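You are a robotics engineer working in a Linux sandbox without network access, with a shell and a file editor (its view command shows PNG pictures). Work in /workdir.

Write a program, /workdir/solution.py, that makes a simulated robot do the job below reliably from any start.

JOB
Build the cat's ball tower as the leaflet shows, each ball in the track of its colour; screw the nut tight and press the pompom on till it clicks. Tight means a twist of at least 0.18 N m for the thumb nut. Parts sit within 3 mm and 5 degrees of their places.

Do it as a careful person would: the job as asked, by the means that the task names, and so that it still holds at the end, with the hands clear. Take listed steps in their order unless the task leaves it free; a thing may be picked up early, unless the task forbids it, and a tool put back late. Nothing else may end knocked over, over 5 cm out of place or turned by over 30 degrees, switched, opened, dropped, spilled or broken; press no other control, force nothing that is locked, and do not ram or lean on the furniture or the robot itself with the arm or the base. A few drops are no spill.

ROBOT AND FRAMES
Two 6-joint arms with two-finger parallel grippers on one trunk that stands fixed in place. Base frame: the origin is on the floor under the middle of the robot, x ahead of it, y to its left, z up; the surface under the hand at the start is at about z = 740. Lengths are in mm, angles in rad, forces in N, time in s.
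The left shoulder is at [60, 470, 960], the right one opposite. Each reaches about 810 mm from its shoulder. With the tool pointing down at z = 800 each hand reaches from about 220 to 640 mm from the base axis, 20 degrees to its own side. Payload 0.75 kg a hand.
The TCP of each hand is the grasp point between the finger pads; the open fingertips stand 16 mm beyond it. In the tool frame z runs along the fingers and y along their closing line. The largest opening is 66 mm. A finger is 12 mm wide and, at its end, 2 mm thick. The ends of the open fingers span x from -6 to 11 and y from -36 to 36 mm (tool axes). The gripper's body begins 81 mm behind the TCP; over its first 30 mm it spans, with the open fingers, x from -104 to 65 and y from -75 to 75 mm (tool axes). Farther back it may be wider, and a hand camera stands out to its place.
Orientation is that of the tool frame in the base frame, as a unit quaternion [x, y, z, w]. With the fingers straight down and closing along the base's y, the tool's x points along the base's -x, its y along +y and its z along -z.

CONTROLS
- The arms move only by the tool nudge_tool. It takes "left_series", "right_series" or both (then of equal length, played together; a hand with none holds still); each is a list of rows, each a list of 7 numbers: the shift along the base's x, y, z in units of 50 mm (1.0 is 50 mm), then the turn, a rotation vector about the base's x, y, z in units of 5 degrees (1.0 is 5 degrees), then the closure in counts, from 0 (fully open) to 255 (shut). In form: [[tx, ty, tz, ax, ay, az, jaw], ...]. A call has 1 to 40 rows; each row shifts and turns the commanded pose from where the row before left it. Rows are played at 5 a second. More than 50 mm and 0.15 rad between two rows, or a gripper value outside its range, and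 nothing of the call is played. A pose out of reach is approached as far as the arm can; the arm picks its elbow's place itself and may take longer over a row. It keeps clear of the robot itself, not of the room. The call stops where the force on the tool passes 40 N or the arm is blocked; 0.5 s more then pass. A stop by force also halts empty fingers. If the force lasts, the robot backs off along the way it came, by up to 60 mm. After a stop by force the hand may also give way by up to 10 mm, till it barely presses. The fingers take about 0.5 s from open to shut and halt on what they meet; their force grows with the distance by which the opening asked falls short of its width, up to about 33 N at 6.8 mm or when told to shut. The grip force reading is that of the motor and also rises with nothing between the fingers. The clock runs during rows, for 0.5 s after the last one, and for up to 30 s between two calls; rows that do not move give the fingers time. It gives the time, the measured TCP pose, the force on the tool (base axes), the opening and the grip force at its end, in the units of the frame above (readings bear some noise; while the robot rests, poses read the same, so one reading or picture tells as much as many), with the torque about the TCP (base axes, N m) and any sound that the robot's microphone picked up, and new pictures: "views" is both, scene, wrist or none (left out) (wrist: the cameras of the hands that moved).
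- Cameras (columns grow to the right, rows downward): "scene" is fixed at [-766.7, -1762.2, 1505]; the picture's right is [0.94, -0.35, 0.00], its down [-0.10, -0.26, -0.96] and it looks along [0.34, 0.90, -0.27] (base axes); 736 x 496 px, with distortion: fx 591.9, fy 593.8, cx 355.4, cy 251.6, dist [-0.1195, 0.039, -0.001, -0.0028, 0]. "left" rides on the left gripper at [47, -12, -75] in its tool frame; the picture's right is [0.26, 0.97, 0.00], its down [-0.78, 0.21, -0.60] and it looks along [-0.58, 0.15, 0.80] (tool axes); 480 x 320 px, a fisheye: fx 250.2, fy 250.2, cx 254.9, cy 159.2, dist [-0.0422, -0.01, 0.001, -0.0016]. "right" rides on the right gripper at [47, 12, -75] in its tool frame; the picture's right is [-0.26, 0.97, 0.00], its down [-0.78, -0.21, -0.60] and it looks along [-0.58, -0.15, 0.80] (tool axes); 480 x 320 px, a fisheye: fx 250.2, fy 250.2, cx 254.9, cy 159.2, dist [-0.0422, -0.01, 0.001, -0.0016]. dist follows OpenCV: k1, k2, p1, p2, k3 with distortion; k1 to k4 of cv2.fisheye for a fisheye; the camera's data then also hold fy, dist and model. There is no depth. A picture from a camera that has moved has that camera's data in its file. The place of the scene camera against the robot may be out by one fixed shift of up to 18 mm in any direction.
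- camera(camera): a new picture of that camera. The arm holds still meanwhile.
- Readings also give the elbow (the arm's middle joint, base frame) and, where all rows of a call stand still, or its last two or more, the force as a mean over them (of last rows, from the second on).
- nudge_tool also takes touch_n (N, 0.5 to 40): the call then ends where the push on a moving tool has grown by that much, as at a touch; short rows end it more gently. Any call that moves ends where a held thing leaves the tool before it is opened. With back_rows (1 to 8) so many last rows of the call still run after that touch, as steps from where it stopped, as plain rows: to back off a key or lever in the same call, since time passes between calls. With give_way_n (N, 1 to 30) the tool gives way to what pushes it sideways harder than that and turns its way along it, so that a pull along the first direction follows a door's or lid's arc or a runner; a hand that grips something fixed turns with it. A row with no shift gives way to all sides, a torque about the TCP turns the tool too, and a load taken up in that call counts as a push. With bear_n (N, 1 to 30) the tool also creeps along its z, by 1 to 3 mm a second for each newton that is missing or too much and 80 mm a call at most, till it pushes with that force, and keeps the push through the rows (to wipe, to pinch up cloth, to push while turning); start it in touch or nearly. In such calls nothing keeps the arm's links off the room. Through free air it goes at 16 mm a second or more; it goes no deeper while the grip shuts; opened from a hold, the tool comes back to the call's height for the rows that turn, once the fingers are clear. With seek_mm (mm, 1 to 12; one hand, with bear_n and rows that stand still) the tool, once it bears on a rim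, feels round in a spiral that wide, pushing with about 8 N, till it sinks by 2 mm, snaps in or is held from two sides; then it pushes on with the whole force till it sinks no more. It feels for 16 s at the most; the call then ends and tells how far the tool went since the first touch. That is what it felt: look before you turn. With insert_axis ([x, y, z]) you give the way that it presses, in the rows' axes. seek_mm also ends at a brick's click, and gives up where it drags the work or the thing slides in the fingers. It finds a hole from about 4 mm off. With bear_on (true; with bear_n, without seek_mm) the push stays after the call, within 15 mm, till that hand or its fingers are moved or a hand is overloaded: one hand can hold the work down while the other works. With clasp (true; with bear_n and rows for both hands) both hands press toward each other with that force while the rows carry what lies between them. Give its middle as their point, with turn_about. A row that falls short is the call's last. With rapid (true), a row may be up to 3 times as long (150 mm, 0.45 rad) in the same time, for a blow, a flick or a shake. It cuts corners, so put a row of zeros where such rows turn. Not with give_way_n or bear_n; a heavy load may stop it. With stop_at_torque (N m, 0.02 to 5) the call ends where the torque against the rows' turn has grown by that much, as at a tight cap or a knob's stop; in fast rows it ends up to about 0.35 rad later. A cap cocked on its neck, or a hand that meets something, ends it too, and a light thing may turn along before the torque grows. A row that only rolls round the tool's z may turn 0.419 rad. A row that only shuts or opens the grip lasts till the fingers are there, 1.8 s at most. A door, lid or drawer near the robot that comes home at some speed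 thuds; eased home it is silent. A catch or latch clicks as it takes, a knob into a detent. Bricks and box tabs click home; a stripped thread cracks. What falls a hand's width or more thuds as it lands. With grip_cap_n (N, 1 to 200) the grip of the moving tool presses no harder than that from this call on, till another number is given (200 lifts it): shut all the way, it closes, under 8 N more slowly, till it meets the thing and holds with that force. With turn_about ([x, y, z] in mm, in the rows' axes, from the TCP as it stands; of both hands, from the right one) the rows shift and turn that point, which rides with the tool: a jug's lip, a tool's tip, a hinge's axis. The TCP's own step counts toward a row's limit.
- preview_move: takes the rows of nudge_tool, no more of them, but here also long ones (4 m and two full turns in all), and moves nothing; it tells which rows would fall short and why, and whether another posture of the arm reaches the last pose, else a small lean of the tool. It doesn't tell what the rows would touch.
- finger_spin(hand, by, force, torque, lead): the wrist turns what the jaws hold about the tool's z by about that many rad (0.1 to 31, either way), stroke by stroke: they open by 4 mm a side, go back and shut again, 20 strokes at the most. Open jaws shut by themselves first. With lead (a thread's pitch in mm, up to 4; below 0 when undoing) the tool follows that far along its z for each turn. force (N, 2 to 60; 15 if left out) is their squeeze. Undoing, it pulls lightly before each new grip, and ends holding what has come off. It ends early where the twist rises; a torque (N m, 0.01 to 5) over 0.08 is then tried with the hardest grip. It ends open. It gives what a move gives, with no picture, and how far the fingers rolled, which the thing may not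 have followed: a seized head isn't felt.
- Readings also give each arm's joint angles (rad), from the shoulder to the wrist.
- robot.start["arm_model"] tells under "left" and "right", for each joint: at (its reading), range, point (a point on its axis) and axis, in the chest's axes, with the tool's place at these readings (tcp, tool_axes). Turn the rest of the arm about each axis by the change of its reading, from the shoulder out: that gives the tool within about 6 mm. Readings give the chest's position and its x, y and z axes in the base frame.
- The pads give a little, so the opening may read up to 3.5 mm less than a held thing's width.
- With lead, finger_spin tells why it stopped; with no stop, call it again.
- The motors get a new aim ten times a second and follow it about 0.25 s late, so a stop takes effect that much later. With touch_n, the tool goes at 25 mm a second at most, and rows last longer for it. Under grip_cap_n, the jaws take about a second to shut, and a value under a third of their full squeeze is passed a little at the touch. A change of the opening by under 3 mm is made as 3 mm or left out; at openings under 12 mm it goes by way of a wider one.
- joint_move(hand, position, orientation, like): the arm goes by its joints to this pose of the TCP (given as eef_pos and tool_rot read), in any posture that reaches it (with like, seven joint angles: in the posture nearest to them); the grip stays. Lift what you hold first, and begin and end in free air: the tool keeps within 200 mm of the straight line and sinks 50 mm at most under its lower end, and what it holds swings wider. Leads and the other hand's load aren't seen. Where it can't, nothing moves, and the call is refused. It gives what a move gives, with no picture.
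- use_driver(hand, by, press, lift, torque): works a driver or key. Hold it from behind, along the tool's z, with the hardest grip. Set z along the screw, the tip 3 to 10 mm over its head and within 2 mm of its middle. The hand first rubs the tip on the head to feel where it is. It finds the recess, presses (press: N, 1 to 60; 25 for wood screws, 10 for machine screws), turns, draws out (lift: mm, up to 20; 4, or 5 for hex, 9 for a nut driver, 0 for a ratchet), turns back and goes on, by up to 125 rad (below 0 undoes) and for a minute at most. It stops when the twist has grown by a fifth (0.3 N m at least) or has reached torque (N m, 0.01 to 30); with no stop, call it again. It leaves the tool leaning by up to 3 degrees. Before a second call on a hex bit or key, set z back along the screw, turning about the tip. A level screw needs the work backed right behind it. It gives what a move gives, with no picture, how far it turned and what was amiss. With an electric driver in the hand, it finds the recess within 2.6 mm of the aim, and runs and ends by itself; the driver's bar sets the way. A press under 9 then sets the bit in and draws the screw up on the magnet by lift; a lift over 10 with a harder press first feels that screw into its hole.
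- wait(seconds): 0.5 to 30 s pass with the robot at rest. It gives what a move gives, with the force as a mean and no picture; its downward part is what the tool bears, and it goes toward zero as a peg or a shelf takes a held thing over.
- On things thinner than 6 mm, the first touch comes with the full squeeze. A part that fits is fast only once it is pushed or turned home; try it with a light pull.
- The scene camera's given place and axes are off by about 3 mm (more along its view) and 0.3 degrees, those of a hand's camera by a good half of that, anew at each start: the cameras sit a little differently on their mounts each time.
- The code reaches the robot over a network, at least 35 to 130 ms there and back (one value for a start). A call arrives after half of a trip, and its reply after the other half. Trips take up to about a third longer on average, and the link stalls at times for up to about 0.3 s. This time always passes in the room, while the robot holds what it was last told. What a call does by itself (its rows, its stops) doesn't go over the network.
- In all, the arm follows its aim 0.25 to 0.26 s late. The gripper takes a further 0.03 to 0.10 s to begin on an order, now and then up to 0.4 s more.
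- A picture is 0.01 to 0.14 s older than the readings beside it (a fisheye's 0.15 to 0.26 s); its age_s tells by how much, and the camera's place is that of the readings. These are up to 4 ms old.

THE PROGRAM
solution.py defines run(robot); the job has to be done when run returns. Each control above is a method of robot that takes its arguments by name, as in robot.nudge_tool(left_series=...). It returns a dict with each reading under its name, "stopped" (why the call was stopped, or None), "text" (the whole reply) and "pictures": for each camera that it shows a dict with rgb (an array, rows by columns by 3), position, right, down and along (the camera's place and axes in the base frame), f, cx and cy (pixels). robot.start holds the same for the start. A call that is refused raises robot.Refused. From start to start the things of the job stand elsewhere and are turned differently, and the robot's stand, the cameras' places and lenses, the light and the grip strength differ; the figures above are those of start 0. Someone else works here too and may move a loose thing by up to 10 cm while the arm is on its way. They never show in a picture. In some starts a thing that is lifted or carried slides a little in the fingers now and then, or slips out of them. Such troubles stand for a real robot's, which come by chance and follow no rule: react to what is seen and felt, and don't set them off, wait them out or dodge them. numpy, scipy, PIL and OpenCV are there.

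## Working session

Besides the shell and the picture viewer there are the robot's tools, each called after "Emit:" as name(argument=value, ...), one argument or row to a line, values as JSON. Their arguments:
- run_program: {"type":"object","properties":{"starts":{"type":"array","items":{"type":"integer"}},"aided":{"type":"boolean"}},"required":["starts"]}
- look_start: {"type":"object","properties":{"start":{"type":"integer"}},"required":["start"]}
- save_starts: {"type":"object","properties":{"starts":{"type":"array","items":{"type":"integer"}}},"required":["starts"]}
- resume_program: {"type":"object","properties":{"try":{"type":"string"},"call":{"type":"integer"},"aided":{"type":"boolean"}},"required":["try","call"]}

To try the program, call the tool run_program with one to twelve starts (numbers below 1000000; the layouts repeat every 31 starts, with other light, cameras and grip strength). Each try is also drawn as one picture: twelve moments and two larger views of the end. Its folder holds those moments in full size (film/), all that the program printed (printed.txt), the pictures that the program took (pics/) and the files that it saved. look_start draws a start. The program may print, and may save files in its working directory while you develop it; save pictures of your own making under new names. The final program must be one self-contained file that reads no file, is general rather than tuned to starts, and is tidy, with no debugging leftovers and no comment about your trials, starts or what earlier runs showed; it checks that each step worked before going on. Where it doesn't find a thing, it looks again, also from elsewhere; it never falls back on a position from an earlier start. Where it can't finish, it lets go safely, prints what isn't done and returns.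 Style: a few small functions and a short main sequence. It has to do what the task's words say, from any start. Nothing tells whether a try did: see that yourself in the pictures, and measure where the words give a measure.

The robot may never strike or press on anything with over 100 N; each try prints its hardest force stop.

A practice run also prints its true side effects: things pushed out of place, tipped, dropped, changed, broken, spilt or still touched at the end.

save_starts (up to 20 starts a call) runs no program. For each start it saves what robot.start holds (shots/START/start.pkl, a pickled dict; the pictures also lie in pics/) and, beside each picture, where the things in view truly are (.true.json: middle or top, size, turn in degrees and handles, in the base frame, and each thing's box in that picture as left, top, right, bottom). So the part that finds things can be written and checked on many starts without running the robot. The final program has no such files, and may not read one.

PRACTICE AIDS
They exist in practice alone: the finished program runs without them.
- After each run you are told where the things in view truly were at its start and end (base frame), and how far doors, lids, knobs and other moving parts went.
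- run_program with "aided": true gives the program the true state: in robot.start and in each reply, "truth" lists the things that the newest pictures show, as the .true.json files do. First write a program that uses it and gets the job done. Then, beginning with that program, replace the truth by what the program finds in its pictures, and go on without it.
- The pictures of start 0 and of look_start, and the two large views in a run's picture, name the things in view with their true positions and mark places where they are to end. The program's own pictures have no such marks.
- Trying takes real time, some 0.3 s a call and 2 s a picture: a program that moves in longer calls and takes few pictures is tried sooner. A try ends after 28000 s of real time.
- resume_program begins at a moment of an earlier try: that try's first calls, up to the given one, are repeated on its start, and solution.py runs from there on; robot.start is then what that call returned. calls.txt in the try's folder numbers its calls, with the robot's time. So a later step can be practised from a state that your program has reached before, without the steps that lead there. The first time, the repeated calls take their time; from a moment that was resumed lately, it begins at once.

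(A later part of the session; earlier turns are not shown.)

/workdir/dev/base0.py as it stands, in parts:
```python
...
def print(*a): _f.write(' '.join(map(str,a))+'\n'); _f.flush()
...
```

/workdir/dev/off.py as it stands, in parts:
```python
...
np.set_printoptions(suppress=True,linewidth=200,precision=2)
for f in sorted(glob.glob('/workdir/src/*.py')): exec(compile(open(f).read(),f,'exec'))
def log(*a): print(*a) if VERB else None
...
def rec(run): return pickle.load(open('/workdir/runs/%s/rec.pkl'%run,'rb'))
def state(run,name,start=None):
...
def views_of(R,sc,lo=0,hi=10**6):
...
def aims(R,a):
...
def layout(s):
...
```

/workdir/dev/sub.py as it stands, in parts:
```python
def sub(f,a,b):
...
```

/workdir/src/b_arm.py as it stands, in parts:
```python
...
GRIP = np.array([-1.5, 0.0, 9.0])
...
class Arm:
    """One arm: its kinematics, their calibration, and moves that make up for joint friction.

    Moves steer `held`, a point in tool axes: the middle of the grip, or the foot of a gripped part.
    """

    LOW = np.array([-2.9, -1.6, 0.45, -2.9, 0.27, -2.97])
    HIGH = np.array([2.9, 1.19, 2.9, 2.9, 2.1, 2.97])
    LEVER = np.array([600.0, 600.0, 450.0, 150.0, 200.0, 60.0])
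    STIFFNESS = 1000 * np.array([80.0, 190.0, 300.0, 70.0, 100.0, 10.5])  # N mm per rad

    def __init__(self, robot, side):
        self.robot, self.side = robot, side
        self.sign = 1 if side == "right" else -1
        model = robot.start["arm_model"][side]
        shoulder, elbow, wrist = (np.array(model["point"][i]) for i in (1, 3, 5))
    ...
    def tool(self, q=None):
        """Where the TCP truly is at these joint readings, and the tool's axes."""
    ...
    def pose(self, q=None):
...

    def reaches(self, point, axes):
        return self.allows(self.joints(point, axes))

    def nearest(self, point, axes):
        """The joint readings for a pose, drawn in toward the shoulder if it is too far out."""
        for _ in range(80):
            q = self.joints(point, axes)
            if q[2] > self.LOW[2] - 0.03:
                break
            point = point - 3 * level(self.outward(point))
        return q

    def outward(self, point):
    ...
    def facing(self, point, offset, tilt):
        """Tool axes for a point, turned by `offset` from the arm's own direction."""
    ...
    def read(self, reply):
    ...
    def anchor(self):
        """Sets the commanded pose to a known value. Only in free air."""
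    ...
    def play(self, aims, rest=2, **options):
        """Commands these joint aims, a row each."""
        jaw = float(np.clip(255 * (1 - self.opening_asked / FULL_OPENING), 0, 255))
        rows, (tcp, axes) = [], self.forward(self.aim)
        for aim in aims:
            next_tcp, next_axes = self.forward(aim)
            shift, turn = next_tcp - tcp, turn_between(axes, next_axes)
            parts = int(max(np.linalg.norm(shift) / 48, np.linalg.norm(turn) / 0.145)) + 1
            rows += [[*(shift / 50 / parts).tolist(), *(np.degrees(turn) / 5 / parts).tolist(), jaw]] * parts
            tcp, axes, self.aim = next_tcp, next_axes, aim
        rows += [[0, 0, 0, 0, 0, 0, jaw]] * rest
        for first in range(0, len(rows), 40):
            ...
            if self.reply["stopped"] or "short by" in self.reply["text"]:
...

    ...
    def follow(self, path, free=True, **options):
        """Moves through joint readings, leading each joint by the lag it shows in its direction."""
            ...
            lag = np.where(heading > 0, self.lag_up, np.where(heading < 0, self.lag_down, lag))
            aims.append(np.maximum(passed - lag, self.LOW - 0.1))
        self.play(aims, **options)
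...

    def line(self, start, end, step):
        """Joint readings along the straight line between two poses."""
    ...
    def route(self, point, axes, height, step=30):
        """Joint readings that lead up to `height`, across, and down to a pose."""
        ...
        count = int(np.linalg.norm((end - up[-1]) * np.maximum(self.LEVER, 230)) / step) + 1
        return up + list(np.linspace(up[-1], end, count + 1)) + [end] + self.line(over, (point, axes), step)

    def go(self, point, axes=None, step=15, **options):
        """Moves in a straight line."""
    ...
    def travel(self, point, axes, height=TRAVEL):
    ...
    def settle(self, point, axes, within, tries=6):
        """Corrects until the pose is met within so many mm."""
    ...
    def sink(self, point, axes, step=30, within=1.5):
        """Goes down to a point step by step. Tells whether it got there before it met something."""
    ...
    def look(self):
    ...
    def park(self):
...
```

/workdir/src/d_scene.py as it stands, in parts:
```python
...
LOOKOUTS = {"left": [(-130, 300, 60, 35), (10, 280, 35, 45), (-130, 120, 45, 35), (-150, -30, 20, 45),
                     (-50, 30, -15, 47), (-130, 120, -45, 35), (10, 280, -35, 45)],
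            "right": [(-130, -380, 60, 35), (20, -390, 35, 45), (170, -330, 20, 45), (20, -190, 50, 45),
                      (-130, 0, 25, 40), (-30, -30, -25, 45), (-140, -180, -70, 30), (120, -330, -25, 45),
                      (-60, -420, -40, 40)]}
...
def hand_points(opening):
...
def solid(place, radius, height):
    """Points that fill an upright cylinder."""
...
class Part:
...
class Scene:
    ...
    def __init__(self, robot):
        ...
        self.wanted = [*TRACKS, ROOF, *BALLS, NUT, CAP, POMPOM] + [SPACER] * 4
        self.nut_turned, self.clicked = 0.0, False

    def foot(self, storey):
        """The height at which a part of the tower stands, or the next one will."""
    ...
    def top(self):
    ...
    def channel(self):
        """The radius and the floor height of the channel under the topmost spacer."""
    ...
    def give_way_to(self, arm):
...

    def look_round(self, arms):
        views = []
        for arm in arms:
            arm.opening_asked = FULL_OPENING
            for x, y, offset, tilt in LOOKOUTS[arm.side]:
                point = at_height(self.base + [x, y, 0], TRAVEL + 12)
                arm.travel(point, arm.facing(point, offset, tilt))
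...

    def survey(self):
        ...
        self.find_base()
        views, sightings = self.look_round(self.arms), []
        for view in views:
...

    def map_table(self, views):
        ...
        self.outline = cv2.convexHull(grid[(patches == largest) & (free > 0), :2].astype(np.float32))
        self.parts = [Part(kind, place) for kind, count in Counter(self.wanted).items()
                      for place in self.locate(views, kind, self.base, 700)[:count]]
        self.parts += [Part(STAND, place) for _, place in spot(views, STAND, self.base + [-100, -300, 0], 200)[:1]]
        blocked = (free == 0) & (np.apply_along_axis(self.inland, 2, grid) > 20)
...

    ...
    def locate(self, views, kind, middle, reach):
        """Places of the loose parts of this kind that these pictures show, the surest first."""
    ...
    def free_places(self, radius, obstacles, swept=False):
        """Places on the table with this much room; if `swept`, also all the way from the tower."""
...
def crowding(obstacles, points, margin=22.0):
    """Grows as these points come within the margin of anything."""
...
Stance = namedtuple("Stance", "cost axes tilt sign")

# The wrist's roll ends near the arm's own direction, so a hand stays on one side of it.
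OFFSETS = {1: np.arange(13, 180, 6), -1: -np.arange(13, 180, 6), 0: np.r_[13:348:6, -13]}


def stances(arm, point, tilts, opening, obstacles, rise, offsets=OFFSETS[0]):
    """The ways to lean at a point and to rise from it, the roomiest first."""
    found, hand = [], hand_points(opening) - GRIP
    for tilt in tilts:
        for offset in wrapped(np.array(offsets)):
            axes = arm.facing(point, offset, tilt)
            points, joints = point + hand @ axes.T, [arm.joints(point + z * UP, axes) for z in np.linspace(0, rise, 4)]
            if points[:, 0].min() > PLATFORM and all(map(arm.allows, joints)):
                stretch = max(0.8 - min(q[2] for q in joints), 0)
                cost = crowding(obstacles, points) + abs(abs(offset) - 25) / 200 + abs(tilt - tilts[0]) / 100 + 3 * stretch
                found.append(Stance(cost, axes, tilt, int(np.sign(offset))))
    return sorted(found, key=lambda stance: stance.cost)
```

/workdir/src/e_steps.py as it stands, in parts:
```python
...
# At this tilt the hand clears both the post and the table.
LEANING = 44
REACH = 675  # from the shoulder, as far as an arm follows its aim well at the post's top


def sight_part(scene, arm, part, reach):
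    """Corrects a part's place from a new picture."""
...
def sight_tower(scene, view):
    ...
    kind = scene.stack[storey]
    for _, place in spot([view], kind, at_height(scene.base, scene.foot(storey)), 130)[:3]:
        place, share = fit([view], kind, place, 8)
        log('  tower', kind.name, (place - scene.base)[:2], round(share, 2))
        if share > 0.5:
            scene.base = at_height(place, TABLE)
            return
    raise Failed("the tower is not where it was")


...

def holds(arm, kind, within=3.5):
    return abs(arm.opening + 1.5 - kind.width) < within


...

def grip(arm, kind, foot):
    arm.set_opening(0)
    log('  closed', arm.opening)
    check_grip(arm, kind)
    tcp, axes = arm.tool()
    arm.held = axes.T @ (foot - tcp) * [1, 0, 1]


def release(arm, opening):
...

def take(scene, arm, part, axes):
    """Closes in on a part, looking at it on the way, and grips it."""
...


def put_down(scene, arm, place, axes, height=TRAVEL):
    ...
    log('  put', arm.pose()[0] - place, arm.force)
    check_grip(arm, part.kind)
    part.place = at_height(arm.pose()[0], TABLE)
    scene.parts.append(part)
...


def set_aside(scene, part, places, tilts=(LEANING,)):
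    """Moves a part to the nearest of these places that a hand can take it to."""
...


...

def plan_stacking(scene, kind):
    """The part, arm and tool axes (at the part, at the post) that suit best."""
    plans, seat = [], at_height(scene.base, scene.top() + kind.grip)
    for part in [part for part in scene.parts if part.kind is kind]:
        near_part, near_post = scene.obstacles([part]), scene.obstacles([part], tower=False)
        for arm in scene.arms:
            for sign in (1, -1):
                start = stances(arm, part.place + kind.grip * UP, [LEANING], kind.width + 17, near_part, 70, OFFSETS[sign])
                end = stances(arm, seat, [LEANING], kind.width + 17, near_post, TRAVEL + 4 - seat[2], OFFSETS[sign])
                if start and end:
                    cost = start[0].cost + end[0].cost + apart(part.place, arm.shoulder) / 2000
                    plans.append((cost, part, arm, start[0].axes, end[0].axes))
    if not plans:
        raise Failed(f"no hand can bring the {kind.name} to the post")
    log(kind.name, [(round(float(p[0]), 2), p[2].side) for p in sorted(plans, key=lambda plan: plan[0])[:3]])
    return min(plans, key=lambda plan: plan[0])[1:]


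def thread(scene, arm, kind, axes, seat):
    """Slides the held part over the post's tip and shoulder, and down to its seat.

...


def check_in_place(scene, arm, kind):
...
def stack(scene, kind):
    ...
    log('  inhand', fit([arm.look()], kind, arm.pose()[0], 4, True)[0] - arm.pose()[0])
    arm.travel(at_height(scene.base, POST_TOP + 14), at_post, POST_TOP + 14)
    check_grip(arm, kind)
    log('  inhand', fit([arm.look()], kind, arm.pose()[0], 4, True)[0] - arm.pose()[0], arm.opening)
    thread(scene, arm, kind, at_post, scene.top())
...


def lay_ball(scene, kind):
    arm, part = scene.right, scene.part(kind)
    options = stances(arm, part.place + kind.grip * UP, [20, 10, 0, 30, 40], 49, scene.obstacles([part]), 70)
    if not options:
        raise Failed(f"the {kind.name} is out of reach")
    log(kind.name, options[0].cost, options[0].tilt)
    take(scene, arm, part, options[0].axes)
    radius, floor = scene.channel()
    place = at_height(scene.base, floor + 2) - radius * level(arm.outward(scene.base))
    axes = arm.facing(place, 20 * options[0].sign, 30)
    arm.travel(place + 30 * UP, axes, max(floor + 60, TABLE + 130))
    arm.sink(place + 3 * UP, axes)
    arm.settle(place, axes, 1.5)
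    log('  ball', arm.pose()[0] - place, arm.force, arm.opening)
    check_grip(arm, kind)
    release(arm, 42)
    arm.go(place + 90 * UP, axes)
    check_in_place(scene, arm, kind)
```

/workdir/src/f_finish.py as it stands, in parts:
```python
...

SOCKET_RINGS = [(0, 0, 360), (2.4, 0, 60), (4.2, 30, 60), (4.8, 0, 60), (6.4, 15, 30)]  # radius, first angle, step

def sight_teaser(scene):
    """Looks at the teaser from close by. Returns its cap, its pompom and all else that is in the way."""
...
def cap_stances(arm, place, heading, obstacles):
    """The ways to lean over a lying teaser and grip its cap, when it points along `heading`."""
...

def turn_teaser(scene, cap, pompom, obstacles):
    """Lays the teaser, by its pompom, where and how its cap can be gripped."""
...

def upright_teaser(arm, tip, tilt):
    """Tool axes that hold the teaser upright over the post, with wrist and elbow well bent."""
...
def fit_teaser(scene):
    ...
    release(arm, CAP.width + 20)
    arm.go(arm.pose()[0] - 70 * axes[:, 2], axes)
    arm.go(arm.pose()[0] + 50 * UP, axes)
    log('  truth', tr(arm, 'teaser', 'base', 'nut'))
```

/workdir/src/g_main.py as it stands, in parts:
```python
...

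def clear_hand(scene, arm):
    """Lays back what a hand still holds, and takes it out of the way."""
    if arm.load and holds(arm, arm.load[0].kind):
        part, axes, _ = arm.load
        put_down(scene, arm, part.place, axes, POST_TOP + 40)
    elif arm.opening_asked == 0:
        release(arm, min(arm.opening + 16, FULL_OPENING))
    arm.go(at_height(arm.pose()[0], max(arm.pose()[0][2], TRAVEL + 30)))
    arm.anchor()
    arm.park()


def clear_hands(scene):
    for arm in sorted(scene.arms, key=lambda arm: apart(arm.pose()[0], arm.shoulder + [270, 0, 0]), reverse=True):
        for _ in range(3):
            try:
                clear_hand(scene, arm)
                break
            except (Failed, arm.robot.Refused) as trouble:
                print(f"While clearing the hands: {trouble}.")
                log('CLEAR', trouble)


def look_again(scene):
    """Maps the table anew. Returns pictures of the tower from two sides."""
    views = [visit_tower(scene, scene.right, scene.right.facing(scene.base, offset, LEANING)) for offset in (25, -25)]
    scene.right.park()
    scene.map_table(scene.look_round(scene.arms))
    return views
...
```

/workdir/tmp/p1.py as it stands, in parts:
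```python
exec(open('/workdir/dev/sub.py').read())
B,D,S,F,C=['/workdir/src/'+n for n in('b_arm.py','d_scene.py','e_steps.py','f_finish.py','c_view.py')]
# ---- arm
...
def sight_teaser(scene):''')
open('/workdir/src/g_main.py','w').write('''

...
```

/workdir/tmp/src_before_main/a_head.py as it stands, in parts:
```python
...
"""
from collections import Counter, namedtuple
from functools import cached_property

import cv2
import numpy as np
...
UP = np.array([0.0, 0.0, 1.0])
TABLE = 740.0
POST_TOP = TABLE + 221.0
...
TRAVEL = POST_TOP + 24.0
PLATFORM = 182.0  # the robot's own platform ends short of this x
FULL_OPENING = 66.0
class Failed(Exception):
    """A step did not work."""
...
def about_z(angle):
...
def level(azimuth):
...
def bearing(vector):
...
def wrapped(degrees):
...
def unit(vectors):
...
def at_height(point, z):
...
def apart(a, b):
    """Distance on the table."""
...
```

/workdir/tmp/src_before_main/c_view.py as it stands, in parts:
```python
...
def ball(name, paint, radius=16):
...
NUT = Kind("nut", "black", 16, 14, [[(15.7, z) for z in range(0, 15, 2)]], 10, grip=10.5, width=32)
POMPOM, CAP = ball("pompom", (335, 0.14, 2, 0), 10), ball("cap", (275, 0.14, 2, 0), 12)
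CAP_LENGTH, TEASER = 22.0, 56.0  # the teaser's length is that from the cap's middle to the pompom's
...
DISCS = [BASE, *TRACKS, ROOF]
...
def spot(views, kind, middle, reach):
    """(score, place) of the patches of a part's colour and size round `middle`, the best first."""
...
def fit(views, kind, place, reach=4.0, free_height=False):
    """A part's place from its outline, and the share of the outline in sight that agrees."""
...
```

View /workdir/tmp/m.png

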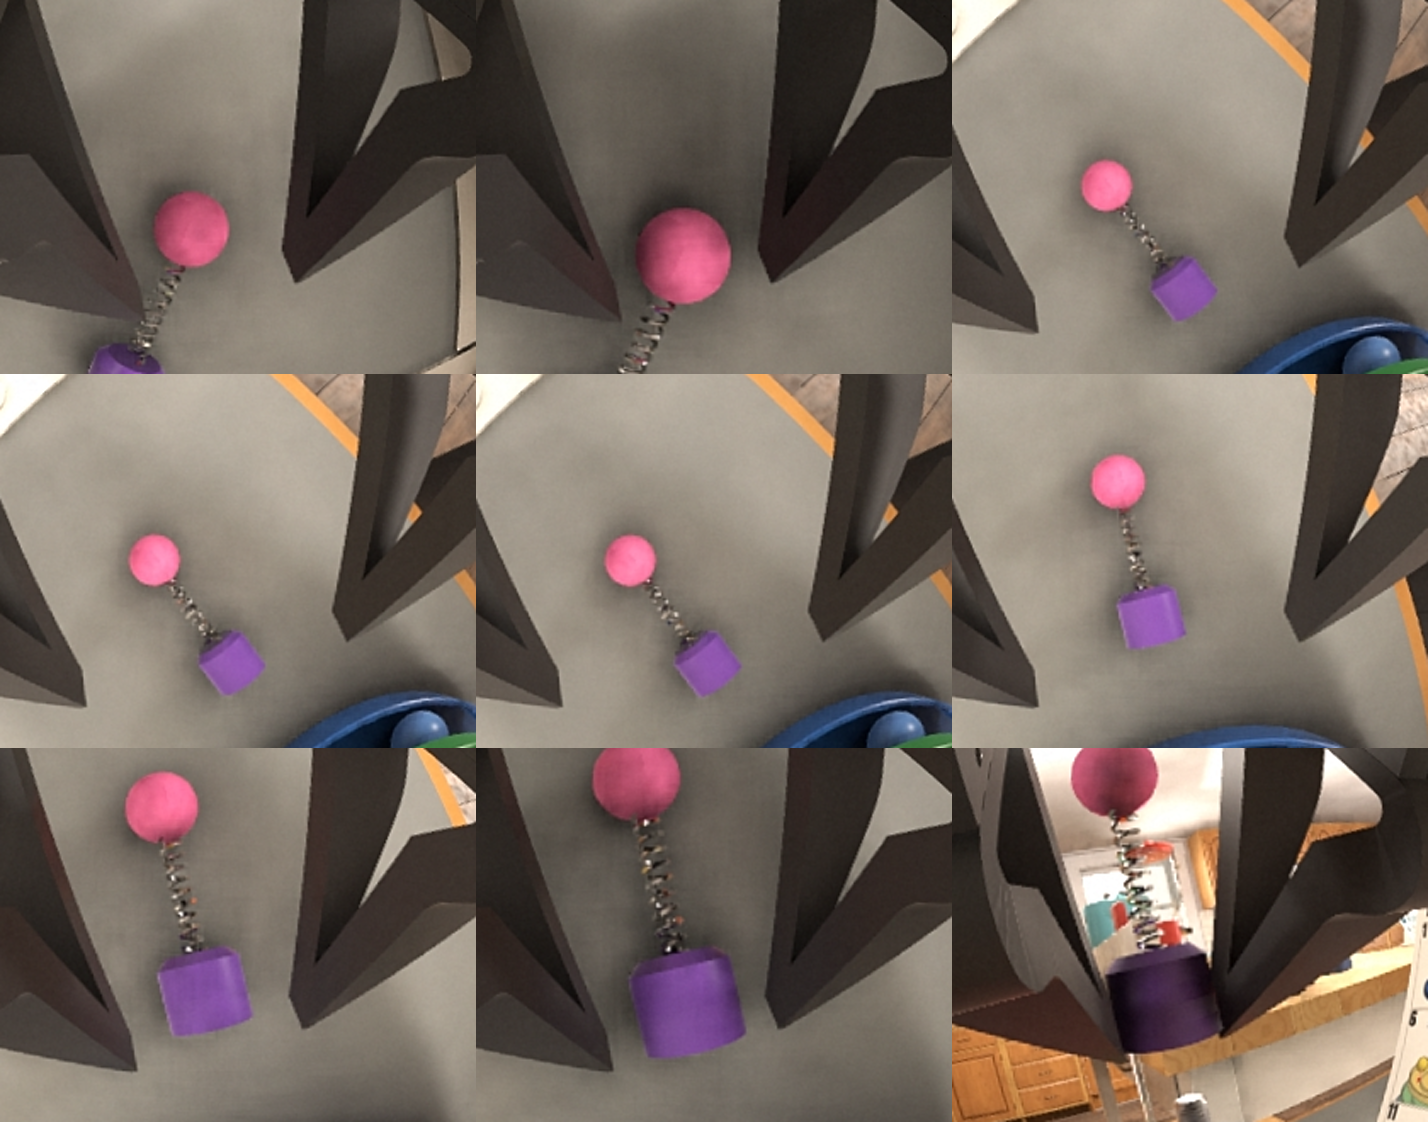

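```bash
cd /workdir; cat > tmp/p2.py <<'E'
exec(open('/workdir/dev/sub.py').read())
A,B,D,S,F,C,G=['/workdir/src/'+n for n in('a_head.py','b_arm.py','d_scene.py','e_steps.py','f_finish.py','c_view.py','g_main.py')]
def between(f,a,b,new):
    s=open(f).read(); i=s.index(a); j=s.index(b,i) if b else len(s); open(f,'w').write(s[:i]+new+s[j:])
# ---- arm
sub(B,'HIGH = np.array([2.9, 1.19, 2.9, 2.9, 2.1, 2.97])','HIGH = np.array([2.9, 1.21, 2.9, 2.9, 2.1, 2.97])\n    SLACK = np.array([0.06, 0.0, 0.1, 0.06, 0.06, 0.06])  # how far an aim may lie beyond these')
sub(B,'''            if q[2] > self.LOW[2] - 0.03:
                break
            point = point - 3 * level(self.outward(point))''','''            if q[2] > self.LOW[2] - 0.03 and q[1] < self.HIGH[1] + 0.005:
                break
            point = point - 2 * level(self.outward(point))''')
sub(B,'for _ in range(80):','for _ in range(150):')
sub(B,'''            aims.append(np.maximum(passed - lag, self.LOW - 0.1))''','''            aims.append(passed - lag)''')
sub(B,'''        for aim in aims:
            next_tcp''','''        for aim in np.clip(np.reshape(aims, (-1, 6)), self.LOW - self.SLACK, self.HIGH + self.SLACK):
            next_tcp''')
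sub(B,'''        return up + list(np.linspace(up[-1], end, count + 1)) + [end] + self.line(over, (point, axes), step)
''','''        across = [self.lifted(q, height) for q in np.linspace(up[-1], end, count + 1)]
        return up + across + [end] + self.line(over, (point, axes), step)

    def lifted(self, q, height):
        """These joint readings, changed so that neither finger dips below a height."""
        point, axes = self.pose(q)
        return self.nearest(point + max(height - point[2] + abs(axes[2, 1]) * self.opening_asked / 2, 0) * UP, axes)

    def sweep(self, point, axes, step=15):
        """Poses on the straight way to a pose. The hand turns about the vertical, within its roll."""
        start, end = (np.r_[p, (bearing(a[:, 0]) - self.outward(p)) % 360, np.degrees(np.arcsin(a[2, 0]))]
                      for p, a in (self.pose(), (point, axes)))
        count = int(max(apart(start, end), 2 * abs(end[3] - start[3])) / step) + 2
        return [(row[:3], self.facing(row[:3], *row[3:])) for row in np.linspace(start, end, count)]
''')
# ---- parts
sub(C,'ball("pompom", (335, 0.14, 2, 0), 10)','ball("pompom", (335, 0.14, 2, 0), 11)')
# ---- scene
sub(D,'''        self.nut_turned, self.clicked = 0.0, False
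''','''        self.nut_turned, self.clicked, self.rounds = 0.0, False, 0
''')
sub(D,'''    def look_round(self, arms):
        views = []
        for arm in arms:
            arm.opening_asked = FULL_OPENING
            for x, y, offset, tilt in LOOKOUTS[arm.side]:
                point = at_height(self.base + [x, y, 0], TRAVEL + 12)''','''    def look_round(self):
        """Pictures of the whole table, each time from somewhat other places."""
        views, middle = [], self.base + 30 * min(self.rounds, 1) * level(137 * self.rounds)
        self.rounds += 1
        for arm in self.arms:
            arm.opening_asked = FULL_OPENING
            for x, y, offset, tilt in LOOKOUTS[arm.side]:
                point = at_height(middle + [x, y, 0], TRAVEL + 12)''')
sub(D,'self.look_round(self.arms), []','self.look_round(), []')
sub(G,'scene.look_round(scene.arms)','scene.look_round()')
sub(D,'''        self.parts = [Part(kind, place) for kind, count in Counter(self.wanted).items()
                      for place in self.locate(views, kind, self.base, 700)[:count]]
''','''        found = {kind: self.locate(views, kind, self.base, 700) for kind in dict.fromkeys(self.wanted)}
        pairs = [([cap], [pompom]) for cap in found[CAP] for pompom in found[POMPOM] if abs(apart(cap, pompom) - TEASER) < 12]
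        found[CAP], found[POMPOM] = pairs[0] if pairs else ([], [])
        self.parts = [Part(kind, place) for kind, places in found.items() for place in places[:self.wanted.count(kind)]]
''')
sub(A,'from collections import Counter, namedtuple','from collections import namedtuple')
between(D,'# The wrist\'s roll ends',None,'''# The wrist's roll ends near the arm's own direction, so a hand stays on one side of it.
OFFSETS = {1: np.arange(7, 180, 6), -1: -np.arange(7, 180, 6), 0: np.r_[7:180:6, -7:-180:-6]}


def stances(arm, point, tilts, opening, obstacles, rise, offsets=OFFSETS[0], short=0):
    """The ways to lean at a point, `short` of it, and to rise from it; the roomiest first."""
    found, hand = [], hand_points(opening) - GRIP
    for tilt in tilts:
        for offset in wrapped(np.array(offsets)):
            axes = arm.facing(point, offset, tilt)
            tip = point - short * axes[:, 2]
            # At full stretch it is enough to come within a few mm.
            joints = [arm.joints(tip + z * UP - 3 * level(arm.outward(tip)), axes) for z in np.linspace(0, rise, 4)]
            points = tip + hand @ axes.T
            if abs(offset) > 6 and points[:, 0].min() > PLATFORM and all(map(arm.allows, joints)):
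                lowest, highest = np.min(joints, 0), np.max(joints, 0)
                strain = 3 * max(0.8 - lowest[2], 0) + 8 * max(highest[1] - 1.15, 0) + max(0.45 - lowest[4], 0)
                cost = crowding(obstacles, points) + abs(abs(offset) - 25) / 200 + abs(tilt - tilts[0]) / 50 + strain
                found.append(Stance(cost, axes, tilt, int(np.sign(offset))))
    return sorted(found, key=lambda stance: stance.cost)
''')
# ---- steps
sub(S,'''    for _, place in spot([view], kind, at_height(scene.base, scene.foot(storey)), 130)[:3]:
        place, share = fit([view], kind, place, 8)
        log('  tower', kind.name, (place - scene.base)[:2], round(share, 2))
        if share > 0.5:
            scene.base = at_height(place, TABLE)
            return
    raise Failed("the tower is not where it was")
''','''    last = at_height(scene.base, scene.foot(storey))
    guesses = [last] + [place for _, place in spot([view], kind, last, 130)[:3]]
    place, share = max((fit([view], kind, guess, 8) for guess in guesses), key=lambda found: found[1])
    log('  tower', kind.name, (place - scene.base)[:2], round(share, 2))
    if share < 0.45:
        raise Failed("the tower is not where it was")
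    scene.base = at_height(place, TABLE)
''')
between(S,'def holds(','def grip(','''def holds(arm, kind, within=None):
    return abs(arm.opening + 1.5 - kind.width) < (within or (8 if kind is CAP else 3.5))


def check_grip(arm, kind, within=None):
    if not holds(arm, kind, within):
        raise Failed(f"the {kind.name} is not in the fingers")


''')
between(S,'def take(','def set_aside(','''def take(scene, arm, part, axes, short=0):
    """Closes in on a part, looking at it on the way, and grips it."""
    kind, lift = part.kind, part.kind.grip * UP - short * axes[:, 2]
    scene.give_way_to(arm)
    arm.opening_asked = FULL_OPENING
    arm.travel(part.place + lift + 70 * UP, axes)
    for rise, reach in ((25, 20), (3, 12)):
        sight_part(scene, arm, part, reach)
        arm.opening_asked = kind.width + 17
        if not arm.sink(part.place + lift + rise * UP, axes, within=4):
            raise Failed(f"the hand met something on its way to the {kind.name}")
    arm.settle(part.place + lift, axes, 1.2)
    sight_part(scene, arm, part, 8)
    log('  at grip', arm.pose()[0] - part.place - lift, arm.force)
    grip(arm, kind, part.place)
    arm.load = part, axes, arm.held
    scene.parts.remove(part)


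def carry(scene, arm, point, axes, height=TABLE + 42):
    """Carries the held part to a point, rising no sooner and no higher than the things on the way require."""
    kind, obstacles, poses = arm.load[0].kind, scene.obstacles(), [arm.pose()]
    hand = hand_points(arm.opening) - arm.held
    load = solid(0 * UP, TEASER + 12 if kind in (CAP, POMPOM) else kind.radius, kind.height)
    way, z = arm.sweep(point, axes), max(height, poses[0][0][2])
    for (here, here_axes), (ahead, ahead_axes) in zip(way, way[1:] + way[-1:]):
        while z < TRAVEL and crowding(obstacles, at_height(ahead, z) + np.vstack([hand @ ahead_axes.T, load]), 12):
            z += 4
        poses += [(at_height(here, z), here_axes)] * (2 if z > poses[-1][0][2] + 20 else 1)
    path = [q for start, end in zip(poses, poses[1:] + [(point, axes)]) for q in arm.line(start, end, 30)]
    log('  carry', len(path), [round(p[0][2] - TABLE) for p in poses[1::2]], all(map(arm.can_aim, path)))
    if all(map(arm.can_aim, path)):
        arm.follow(path)
    else:
        arm.travel(point, axes, POST_TOP + 30)
    check_grip(arm, kind)


def put_down(scene, arm, place, axes):
    part, _, arm.held = arm.load
    carry(scene, arm, place + 25 * UP, axes)
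    arm.sink(place + 6 * UP, axes)
    arm.sink(place - UP, axes)
    log('  put', arm.pose()[0] - place, arm.force)
    check_grip(arm, part.kind)
    part.place = at_height(arm.pose()[0], TABLE)
    scene.parts.append(part)
    release(arm, part.kind.width + 17)
    arm.go(arm.pose()[0] + 45 * UP, axes)


''')
sub(B,'''    def reaches(''','''    def can_aim(self, q):
        return bool(np.all(q > self.LOW - self.SLACK) and np.all(q < self.HIGH + self.SLACK + 0.01))

    def reaches(''')
between(S,'def plan_stacking(','def thread(','''def plan_stacking(scene, kind):
    """The part, arm and tool axes (at the part, at the post) that suit best."""
    plans, seat, opening = [], at_height(scene.base, scene.top() + kind.grip), kind.width + 17
    near_post = scene.obstacles([part for part in scene.parts if part.kind is kind], tower=False)
    for part in [part for part in scene.parts if part.kind is kind]:
        near_part = scene.obstacles([part])
        for arm, sign in product(scene.arms, (1, -1)):
            for start in stances(arm, part.place + kind.grip * UP, TILTS, opening, near_part, 70, OFFSETS[sign])[:1]:
                for end in stances(arm, seat, [start.tilt], opening, near_post, TRAVEL - seat[2], OFFSETS[sign])[:1]:
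                    cost = start.cost + end.cost + apart(part.place, arm.shoulder) / 2000
                    plans.append((cost, part, arm, start.axes, end.axes))
    if not plans:
        raise Failed(f"no {kind.name} was found within reach")
    log(kind.name, [(round(float(p[0]), 2), p[2].side) for p in sorted(plans, key=lambda plan: plan[0])[:3]])
    return min(plans, key=lambda plan: plan[0])[1:]


''')
sub(S,'''    near_post = scene.obstacles([part for part in scene.parts if part.kind is kind], tower=False)
''','')
sub(S,'''        near_part = scene.obstacles([part])
''','''        near_part, near_post = scene.obstacles([part]), scene.obstacles([part], tower=False)
''')
sub(A,'from functools import cached_property\n','from functools import cached_property\nfrom itertools import product\n')
sub(S,'LEANING = 44\n','LEANING = 44\nTILTS = [LEANING, 47, 41]\n')
sub(S,'''    arm.travel(at_height(scene.base, POST_TOP + 14), at_post, POST_TOP + 14)
    check_grip(arm, kind)
''','''    carry(scene, arm, at_height(scene.base, POST_TOP + 14), at_post, POST_TOP + 14 if kind in DISCS else TABLE + 42)
''')
between(S,'def lay_ball(',None,'''def lay_ball(scene, kind):
    """Lays a ball in the near side of the topmost channel."""
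    part, (radius, floor), plans = scene.part(kind), scene.channel(), []
    near_part, near_post = scene.obstacles([part]), scene.obstacles([part], tower=False)
    for arm, sign in product(scene.arms, (1, -1)):
        place = at_height(scene.base, floor + 2) - radius * level(arm.outward(scene.base) + 22 * sign)
        starts = stances(arm, part.place + kind.grip * UP, [20, 10, 0, 30, 40, 46], 49, near_part, 70, OFFSETS[sign])
        ends = stances(arm, place + kind.grip * UP, [30, 38, 20], 42, near_post, 90, sign * np.array([25, 35, 15, 45]))
        if starts and ends:
            plans.append((starts[0].cost + ends[0].cost + apart(part.place, arm.shoulder) / 1000, arm, place, starts[0], ends[0]))
    if not plans:
        raise Failed(f"the {kind.name} is out of reach")
    cost, arm, place, start, end = min(plans, key=lambda plan: plan[0])
    log(kind.name, arm.side, cost, start.tilt, end.tilt)
    take(scene, arm, part, start.axes)
    # The ball turns with the hand, so it is steered by the point under its middle in the hand's last pose.
    arm.held = arm.held + kind.radius * (start.axes[2] - end.axes[2])
    carry(scene, arm, place + 30 * UP, end.axes)
    arm.sink(place + 3 * UP, end.axes)
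    arm.settle(place, end.axes, 1.5)
    log('  ball', arm.pose()[0] - place, arm.force, arm.opening)
    check_grip(arm, kind)
    release(arm, 42)
    arm.go(place + 90 * UP, end.axes)
    check_in_place(scene, arm, kind)
''')
between(F,'def turn_teaser(','def upright_teaser(','''def pinches(scene, arm, pointing, obstacles):
    """The ways to pinch the lying teaser, as (cost, end, stance, how far short), the best first."""
    found = []
    for kind, short, angles, cost in PINCHES:
        end = scene.part(kind)
        offsets = pointing - arm.outward(end.place) + np.outer([1, -1], angles).ravel()
        for stance in stances(arm, end.place + kind.grip * UP, [30, LEANING, 15], kind.width + 17, obstacles, 45, offsets, short):
            skew = abs(stance.axes[:, 1] @ level(pointing + (90 if short else 0)))
            found.append((stance.cost + cost + skew, end, stance, short))
    return sorted(found, key=lambda pinch: pinch[0])


def turn_teaser(scene, cap, pompom, obstacles):
    """Lays the teaser where and how its cap can be gripped for the post."""
    arm, pointing, plans = scene.right, bearing(pompom.place - cap.place), []
    places = scene.free_places(TEASER + 16, obstacles)
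    places = places[np.argsort([apart(place, cap.place) / 4 + abs(apart(place, arm.shoulder) - 430) for place in places])]
    for (cost, end, start, short), place, offset in product(pinches(scene, arm, pointing, obstacles)[:5], places[:240:8], (42, -42)):
        turn = about_z(np.radians(arm.outward(place) + 180 + offset - pointing))
        axes, cap_place = turn @ start.axes, place + turn @ (cap.place - end.place)
        ends = stances(arm, place + end.kind.grip * UP, [start.tilt], end.kind.width + 17, obstacles, 45,
                       [bearing(axes[:, 0]) - arm.outward(place)], short)
        grips = ends and cap_stances(arm, cap_place, arm.outward(place) + 180 + offset, obstacles)
        if grips:
            plans.append((cost + ends[0].cost + grips[0].cost + apart(place, end.place) / 500, end, start, short, place, turn))
    if not plans or min(plan[0] for plan in plans) > 12:
        raise Failed("the teaser cannot be laid within reach")
    cost, end, start, short, place, turn = min(plans, key=lambda plan: plan[0])
    other = pompom if end is cap else cap
    log('turn teaser', cost, end.kind.name, short, start.cost, start.tilt, round(wrapped(bearing(start.axes[:, 0]) - pointing)), place, bearing(turn[:, 0]))
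    take(scene, arm, end, start.axes, short)
    scene.parts.remove(other)
    other.place = place + turn @ (other.place - end.place)
    put_down(scene, arm, place, turn @ start.axes)
    scene.parts.append(other)


def take_teaser(scene):
    """Grips the teaser's cap. Returns the tilt at which the hand then holds it upright."""
    arm = scene.right
    for _ in range(3):
        cap, pompom, obstacles = sight_teaser(scene)
        options = cap_stances(arm, cap.place, bearing(pompom.place - cap.place), obstacles)
        log('  options', [(round(o.cost, 2), o.tilt) for o in options])
        if options and options[0].cost < 2:
            take(scene, arm, cap, options[0].axes)
            scene.parts.remove(pompom)
            check_grip(arm, CAP, 2.5)
            axes = arm.tool()[1]
            along = axes.T @ unit(pompom.place + POMPOM.grip * UP - cap.place - CAP.grip * UP)
            arm.held = (arm.held + axes.T @ (CAP.grip * UP) - CAP_LENGTH / 2 * along) * [1, 0, 1]
            return np.degrees(np.arctan2(-along[0], -along[2]))
        turn_teaser(scene, cap, pompom, obstacles)
    raise Failed("the teaser's cap cannot be gripped")


''')
sub(F,'''SOCKET_RINGS =''','''# Ways to pinch the lying teaser: the end, how far short of its middle, the fingers' angles to the stalk, a cost.
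PINCHES = [(CAP, 0, [0, 8, 16, 24, 156, 164, 172, 180], 0), (CAP, 13, [72, 80, 88, 95], 0.6),
           (POMPOM, 0, [0, 15, 30, 42, 138, 150, 165, 180], 0.8)]
SOCKET_RINGS =''')
sub(F,'''    arm.go(arm.pose()[0] - 70 * axes[:, 2], axes)
    arm.go(arm.pose()[0] + 50 * UP, axes)''','''    arm.go(arm.pose()[0] - 100 * axes[:, 2], axes)
    arm.go(arm.pose()[0] + 30 * UP, axes)''')
between(G,'def clear_hand(','def look_again(','''def clear_hand(scene, arm):
    """Lays back what a hand still holds, and takes it out of the way."""
    if arm.load and holds(arm, arm.load[0].kind, 9):
        put_down(scene, arm, arm.load[0].place, arm.load[1])
    elif arm.opening_asked == 0:
        release(arm, min(arm.opening + 16, FULL_OPENING))
    here, axes = arm.pose()
    arm.follow(arm.route(at_height(here, max(here[2], TRAVEL + 30)), axes, TRAVEL)[:-2])
    arm.anchor()
    arm.park()


def clear_hands(scene):
    for arm in sorted(scene.arms, key=lambda arm: apart(arm.pose()[0], arm.shoulder + [270, 0, 0]), reverse=True):
        for _ in range(4):
            try:
                clear_hand(scene, arm)
                break
            except (Failed, arm.robot.Refused) as trouble:
                print(f"While clearing the hands: {trouble}.")
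                log('CLEAR', trouble)
        else:
            raise Failed(f"the {arm.side} hand cannot get clear")


''')
sub(G,'''    here, axes = arm.pose()
    arm.follow(arm.route(at_height(here, max(here[2], TRAVEL + 30)), axes, TRAVEL)[:-2])
''','''    arm.go(at_height(arm.pose()[0], max(arm.pose()[0][2], TRAVEL + 30)), step=25)
''')
sub(S,'''    check_grip(arm, kind)


def put_down''','''    check_grip(arm, kind, 9)


def put_down''')
sub(S,'''    check_grip(arm, part.kind)
    part.place = at''','''    part.place = at''')
sub(S,'''    log('  inhand', fit([arm.look()], kind, arm.pose()[0], 4, True)[0] - arm.pose()[0], arm.opening)''','''    check_grip(arm, kind)
    log('  inhand', fit([arm.look()], kind, arm.pose()[0], 4, True)[0] - arm.pose()[0], arm.opening)''')
E
python tmp/p2.py && dev/build.sh && cat > tmp/a7.py <<'E'
exec(open('/workdir/dev/off.py').read()); import time
# offline: teaser plans for every layout, using one mapped table
sc=state('027_start9','tight'); a=sc.right
R=rec('027_start9'); V=views_of(R,sc,927,937)
for v in V: print(fit([v],POMPOM,np.array([775,-397,740.]),5))
class Stop(Exception): pass
def take(*a): raise Stop
for s in (22,9,16,21,0,5,19,27):
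    T=layout(s); t=[t for t in T if 'teaser' in t['name']][0]; c=np.array([*t['centre'][:2],740.])+[6,3,0]; d=level(t['yaw'])
    cap,pom=Part(CAP,c-27*d),Part(POMPOM,c+29*d); sc.parts=[cap,pom]; sc.clutter=sc.clutter[:0]; sc.base=at_height([t for t in T if t['name']=='tower base'][0]['centre'],740)
    ob=sc.obstacles(sc.parts); t0=time.time(); print(s,[round(o.cost,2) for o in cap_stances(a,cap.place,t['yaw'],ob)],end=' ')
    try: turn_teaser(sc,cap,pom,ob)
    except Stop: pass
    except Failed as e: print(e)
print(time.time()-t0)
sc=state('027_start13','roof'); print(plan_stacking(sc,NUT)[1].side)
E
python tmp/a7.py
```

```text
(array([ 774.57, -398.37,  740.  ]), np.float64(1.0))
(array([ 774.56, -398.28,  740.  ]), np.float64(1.0))
(array([ 774.65, -398.38,  740.  ]), np.float64(1.0))
(array([ 774.21, -398.28,  740.  ]), np.float64(1.0))
(array([ 774.15, -398.54,  740.  ]), np.float64(1.0))
(array([ 773.91, -398.83,  740.  ]), np.float64(1.0))
22 [] turn teaser 1.771721562715471 cap 13 0.40838329983600147 44 95 [ 515. -365.  740.] -51.00538320808347
9 [] turn teaser 1.6259504308912143 cap 13 0.31310424908213635 44 -88 [ 529. -425.  740.] 32.480685224513536
16 [] turn teaser 1.6043410849051574 cap 13 0.2866363501614339 44 -95 [ 524. -411.  740.] 68.24656648108723
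21 [] turn teaser 1.4642093467930442 cap 0 0.381484790311769 44 -156 [ 520. -348.  740.] -1.146135264367615
0 [] turn teaser 0.7843771000153618 cap 0 0.02370963148996442 30 0 [ 542. -438.  740.] 164.79829522039216
5 [] turn teaser 0.9794330884288085 cap 0 0.0243425149914043 30 0 [ 529. -398.  740.] -166.27219882622924
19 [] turn teaser 1.2309909030474375 cap 13 0.015087119514545009 30 95 [ 524. -357.  740.] -64.312939285712
27 [] turn teaser 1.0393478282977107 cap 0 0.11269603556688537 30 0 [ 466. -222.  740.] 95.41814756407034
0.4899027347564697
nut [(0.84, 'right'), (1.35, 'right')]
right
```

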